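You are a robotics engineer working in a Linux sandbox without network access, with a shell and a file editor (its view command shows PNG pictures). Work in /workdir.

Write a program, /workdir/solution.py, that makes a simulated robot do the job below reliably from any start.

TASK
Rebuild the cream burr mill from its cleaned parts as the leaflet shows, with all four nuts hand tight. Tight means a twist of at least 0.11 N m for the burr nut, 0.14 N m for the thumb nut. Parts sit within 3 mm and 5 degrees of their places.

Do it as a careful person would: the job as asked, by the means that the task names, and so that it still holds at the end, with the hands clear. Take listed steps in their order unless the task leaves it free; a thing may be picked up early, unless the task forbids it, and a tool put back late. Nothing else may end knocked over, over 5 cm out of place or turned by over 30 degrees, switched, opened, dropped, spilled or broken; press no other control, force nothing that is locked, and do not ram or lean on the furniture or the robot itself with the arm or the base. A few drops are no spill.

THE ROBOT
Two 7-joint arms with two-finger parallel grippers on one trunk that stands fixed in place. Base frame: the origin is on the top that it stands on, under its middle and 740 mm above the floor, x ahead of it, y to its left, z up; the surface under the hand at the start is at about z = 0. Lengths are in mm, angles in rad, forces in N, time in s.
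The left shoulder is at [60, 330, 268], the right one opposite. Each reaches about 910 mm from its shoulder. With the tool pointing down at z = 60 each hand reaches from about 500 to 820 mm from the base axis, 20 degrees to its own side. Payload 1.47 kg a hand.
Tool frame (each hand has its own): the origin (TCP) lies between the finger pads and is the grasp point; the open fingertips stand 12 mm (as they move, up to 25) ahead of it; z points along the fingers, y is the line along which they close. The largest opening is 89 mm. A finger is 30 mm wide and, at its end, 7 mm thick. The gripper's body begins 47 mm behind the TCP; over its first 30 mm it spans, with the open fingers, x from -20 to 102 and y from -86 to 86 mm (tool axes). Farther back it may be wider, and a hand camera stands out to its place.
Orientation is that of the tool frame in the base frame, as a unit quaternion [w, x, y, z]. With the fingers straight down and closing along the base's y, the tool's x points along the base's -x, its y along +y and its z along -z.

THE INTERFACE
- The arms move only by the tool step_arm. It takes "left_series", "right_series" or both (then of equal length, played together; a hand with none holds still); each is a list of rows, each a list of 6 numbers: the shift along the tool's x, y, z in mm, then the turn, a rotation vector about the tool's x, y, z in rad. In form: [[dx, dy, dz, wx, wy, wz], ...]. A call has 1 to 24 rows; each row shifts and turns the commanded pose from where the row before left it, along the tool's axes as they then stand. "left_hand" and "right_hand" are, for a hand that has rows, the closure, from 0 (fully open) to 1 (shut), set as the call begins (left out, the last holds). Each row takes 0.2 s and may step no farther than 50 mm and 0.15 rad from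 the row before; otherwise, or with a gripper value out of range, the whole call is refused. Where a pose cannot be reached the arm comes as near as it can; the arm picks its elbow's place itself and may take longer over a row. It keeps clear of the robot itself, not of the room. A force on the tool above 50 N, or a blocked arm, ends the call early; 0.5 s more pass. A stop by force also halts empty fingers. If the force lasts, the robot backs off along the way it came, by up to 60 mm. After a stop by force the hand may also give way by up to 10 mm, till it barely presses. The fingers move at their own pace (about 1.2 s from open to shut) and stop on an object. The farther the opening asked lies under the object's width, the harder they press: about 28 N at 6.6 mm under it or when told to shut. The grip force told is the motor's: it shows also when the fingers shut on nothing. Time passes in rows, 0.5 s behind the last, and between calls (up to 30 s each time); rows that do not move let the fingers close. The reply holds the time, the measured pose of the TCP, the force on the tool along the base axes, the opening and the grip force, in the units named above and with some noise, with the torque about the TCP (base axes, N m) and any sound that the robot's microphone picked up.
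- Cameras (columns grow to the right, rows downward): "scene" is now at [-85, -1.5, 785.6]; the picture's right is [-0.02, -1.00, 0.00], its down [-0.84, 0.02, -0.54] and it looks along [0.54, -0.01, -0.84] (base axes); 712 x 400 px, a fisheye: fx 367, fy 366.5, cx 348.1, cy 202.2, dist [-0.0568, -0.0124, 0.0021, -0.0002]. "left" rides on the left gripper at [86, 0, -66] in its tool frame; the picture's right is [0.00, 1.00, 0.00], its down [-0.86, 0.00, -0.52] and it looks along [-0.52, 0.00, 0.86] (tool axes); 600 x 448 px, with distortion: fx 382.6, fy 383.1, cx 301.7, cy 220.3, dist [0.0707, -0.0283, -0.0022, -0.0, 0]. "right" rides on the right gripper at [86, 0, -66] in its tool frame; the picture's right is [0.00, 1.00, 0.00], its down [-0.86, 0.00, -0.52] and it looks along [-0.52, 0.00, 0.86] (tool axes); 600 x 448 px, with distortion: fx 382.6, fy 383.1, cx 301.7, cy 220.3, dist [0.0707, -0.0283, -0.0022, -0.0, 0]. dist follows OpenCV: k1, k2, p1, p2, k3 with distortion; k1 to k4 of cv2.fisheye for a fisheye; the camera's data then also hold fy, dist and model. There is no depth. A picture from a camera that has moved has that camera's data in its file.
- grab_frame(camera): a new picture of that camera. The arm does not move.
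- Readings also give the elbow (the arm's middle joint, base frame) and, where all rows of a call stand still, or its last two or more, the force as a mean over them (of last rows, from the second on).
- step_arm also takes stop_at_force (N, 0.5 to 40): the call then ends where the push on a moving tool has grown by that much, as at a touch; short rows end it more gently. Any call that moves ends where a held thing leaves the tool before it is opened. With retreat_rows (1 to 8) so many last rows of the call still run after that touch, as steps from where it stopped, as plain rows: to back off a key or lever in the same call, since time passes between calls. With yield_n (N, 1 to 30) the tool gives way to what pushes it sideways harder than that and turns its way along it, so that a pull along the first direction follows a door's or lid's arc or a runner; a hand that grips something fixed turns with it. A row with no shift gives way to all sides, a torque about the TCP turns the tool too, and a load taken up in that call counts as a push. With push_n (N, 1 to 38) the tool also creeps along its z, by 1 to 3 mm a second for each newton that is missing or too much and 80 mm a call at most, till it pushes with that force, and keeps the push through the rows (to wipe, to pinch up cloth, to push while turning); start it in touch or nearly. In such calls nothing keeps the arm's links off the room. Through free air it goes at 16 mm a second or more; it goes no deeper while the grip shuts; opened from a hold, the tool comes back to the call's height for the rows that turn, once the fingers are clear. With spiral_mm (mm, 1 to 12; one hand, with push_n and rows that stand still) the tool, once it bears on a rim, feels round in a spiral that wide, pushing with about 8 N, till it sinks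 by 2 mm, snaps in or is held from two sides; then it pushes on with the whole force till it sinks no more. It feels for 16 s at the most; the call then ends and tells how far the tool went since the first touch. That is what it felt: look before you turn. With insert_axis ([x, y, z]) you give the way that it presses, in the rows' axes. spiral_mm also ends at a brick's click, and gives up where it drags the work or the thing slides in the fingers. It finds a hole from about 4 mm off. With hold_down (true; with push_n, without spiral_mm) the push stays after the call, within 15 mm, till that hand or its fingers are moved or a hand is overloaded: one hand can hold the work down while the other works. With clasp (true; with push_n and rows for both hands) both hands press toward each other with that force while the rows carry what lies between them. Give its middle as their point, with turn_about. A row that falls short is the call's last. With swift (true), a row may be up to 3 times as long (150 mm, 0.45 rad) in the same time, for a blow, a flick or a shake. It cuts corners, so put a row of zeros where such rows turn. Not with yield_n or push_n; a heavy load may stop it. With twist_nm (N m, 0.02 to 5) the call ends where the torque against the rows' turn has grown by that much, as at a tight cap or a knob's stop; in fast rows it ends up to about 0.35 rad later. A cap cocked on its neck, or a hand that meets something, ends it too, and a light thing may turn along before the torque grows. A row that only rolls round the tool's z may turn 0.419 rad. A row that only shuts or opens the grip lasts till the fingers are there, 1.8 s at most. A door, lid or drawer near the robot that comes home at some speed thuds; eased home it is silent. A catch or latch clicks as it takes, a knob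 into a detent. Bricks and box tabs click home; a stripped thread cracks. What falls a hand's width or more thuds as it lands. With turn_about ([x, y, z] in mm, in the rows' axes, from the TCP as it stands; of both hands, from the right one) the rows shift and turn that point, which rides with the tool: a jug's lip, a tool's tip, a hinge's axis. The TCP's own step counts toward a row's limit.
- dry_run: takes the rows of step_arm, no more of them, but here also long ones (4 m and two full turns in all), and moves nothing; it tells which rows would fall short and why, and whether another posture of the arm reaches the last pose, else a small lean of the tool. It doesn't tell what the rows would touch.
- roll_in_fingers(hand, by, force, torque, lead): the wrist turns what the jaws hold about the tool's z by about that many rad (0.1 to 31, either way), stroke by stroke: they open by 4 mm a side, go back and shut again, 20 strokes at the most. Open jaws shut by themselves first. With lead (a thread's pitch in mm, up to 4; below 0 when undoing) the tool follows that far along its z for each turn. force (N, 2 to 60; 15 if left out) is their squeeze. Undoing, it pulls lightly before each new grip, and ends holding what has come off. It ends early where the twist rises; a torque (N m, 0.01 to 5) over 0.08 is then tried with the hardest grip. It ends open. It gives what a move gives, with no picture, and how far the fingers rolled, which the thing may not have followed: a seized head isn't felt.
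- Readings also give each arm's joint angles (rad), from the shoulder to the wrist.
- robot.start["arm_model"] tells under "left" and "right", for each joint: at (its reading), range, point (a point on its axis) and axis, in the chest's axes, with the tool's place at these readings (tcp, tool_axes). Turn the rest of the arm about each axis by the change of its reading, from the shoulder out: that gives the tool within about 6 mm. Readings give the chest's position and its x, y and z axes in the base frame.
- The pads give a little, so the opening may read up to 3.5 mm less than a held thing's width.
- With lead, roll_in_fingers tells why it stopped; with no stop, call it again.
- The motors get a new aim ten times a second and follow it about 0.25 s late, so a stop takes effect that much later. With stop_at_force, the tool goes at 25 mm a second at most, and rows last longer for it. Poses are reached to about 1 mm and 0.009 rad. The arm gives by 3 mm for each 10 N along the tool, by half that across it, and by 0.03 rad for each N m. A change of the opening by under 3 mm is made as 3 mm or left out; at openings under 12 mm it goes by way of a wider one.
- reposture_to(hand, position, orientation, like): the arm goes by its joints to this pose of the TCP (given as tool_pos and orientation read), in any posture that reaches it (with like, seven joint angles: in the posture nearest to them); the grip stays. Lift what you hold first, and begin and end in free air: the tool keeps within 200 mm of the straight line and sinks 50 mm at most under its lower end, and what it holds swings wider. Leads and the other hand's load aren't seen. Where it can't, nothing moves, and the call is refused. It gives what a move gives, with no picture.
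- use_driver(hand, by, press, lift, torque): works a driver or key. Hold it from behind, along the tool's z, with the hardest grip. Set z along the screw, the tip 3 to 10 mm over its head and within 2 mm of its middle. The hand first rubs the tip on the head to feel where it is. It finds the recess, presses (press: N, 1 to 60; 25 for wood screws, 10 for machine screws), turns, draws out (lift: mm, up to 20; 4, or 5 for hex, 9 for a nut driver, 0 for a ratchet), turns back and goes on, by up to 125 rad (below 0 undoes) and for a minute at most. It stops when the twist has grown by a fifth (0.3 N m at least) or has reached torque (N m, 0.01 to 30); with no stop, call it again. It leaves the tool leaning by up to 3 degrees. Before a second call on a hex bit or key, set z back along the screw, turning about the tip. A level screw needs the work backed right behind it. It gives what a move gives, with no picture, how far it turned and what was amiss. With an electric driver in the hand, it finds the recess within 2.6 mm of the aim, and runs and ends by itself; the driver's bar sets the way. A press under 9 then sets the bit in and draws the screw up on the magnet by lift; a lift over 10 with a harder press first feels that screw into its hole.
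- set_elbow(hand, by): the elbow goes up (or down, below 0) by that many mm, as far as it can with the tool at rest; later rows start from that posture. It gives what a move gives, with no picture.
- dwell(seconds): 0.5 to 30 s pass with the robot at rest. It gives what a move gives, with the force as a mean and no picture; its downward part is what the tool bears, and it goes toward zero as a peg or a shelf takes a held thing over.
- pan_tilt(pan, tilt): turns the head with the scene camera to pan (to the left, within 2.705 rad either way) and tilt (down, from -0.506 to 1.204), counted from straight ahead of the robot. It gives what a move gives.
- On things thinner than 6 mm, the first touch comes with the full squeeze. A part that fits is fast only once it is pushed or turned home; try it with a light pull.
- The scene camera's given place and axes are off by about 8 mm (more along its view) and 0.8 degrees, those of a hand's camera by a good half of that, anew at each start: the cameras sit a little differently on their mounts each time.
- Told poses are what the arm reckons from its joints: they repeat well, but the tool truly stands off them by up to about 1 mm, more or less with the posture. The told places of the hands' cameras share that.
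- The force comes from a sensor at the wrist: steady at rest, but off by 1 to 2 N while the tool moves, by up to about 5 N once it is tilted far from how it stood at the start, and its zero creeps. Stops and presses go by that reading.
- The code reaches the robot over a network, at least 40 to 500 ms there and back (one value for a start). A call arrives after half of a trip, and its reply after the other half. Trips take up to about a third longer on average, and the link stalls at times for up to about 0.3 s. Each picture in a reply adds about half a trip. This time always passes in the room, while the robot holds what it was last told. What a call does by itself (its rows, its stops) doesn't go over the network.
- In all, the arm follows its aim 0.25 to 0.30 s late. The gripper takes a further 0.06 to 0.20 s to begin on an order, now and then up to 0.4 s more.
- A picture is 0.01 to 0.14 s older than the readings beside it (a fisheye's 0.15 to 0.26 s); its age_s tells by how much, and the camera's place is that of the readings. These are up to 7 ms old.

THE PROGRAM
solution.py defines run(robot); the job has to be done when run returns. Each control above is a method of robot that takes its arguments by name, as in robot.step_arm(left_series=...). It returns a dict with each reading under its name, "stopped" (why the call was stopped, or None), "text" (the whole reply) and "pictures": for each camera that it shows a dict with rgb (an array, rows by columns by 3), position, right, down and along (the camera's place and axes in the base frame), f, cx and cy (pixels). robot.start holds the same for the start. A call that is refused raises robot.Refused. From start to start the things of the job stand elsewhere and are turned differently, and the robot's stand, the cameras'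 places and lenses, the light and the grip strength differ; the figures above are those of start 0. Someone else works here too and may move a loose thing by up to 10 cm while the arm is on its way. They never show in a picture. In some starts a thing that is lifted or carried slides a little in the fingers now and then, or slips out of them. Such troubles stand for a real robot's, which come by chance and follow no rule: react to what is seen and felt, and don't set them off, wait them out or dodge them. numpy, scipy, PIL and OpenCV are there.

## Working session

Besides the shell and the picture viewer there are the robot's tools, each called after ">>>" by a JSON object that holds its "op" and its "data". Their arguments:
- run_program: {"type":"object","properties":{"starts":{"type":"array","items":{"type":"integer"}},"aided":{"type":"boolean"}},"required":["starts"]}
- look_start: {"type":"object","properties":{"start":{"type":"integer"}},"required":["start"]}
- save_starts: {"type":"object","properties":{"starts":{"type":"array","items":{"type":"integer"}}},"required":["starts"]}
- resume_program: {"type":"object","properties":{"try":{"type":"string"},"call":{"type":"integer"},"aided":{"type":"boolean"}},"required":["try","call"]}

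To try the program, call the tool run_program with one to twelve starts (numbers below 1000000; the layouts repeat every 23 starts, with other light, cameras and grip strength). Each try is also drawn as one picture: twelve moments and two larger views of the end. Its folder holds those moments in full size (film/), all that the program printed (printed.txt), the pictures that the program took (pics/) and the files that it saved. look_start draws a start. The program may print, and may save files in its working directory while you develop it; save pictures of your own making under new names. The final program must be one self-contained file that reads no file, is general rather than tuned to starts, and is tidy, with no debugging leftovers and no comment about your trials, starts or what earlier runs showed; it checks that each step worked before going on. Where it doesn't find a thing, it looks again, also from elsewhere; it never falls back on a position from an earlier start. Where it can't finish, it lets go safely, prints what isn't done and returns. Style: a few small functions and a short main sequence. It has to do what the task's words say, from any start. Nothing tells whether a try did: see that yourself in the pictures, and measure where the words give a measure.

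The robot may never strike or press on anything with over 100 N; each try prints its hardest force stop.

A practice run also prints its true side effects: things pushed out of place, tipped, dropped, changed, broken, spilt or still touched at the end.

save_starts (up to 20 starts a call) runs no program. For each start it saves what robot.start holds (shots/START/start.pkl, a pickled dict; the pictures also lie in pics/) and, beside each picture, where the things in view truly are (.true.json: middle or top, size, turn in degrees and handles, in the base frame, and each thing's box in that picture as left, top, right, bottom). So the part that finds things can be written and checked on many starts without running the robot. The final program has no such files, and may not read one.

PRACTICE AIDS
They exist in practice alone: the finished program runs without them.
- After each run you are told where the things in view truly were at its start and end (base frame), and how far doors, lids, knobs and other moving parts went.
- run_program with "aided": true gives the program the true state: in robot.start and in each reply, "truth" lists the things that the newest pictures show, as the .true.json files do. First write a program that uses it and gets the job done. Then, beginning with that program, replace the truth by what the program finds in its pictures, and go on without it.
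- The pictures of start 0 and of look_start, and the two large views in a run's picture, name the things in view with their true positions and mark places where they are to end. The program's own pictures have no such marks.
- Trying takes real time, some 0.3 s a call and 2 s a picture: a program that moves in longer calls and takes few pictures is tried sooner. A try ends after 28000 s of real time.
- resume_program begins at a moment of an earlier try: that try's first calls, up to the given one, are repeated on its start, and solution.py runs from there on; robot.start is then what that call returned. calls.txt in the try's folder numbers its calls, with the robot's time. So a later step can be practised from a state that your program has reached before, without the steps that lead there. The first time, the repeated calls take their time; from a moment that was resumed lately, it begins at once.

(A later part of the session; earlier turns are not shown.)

View /workdir/runs/056_start116/film.png

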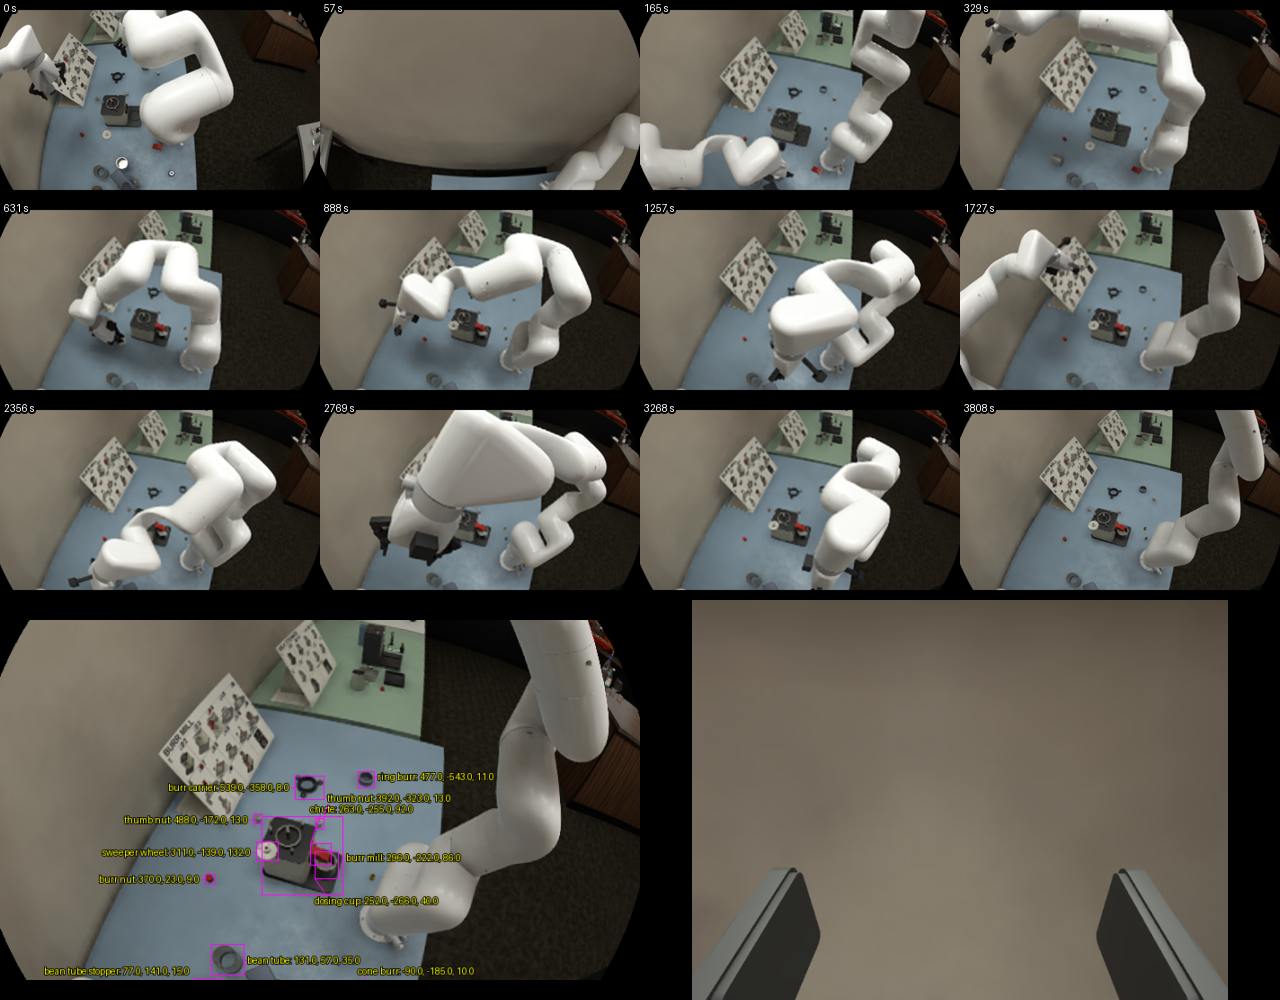

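View /workdir/runs/056_start120/film.png

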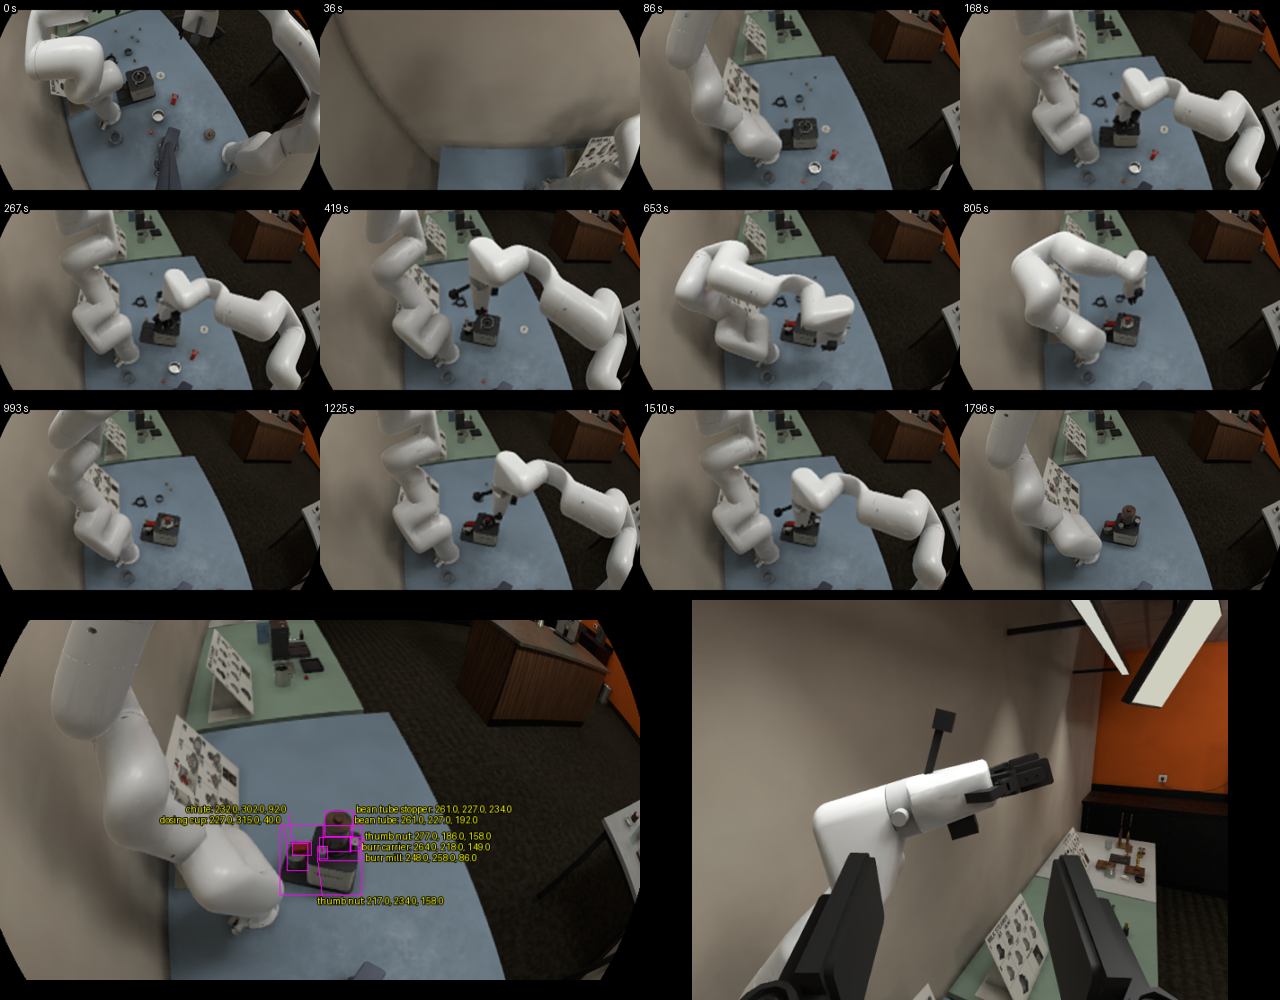

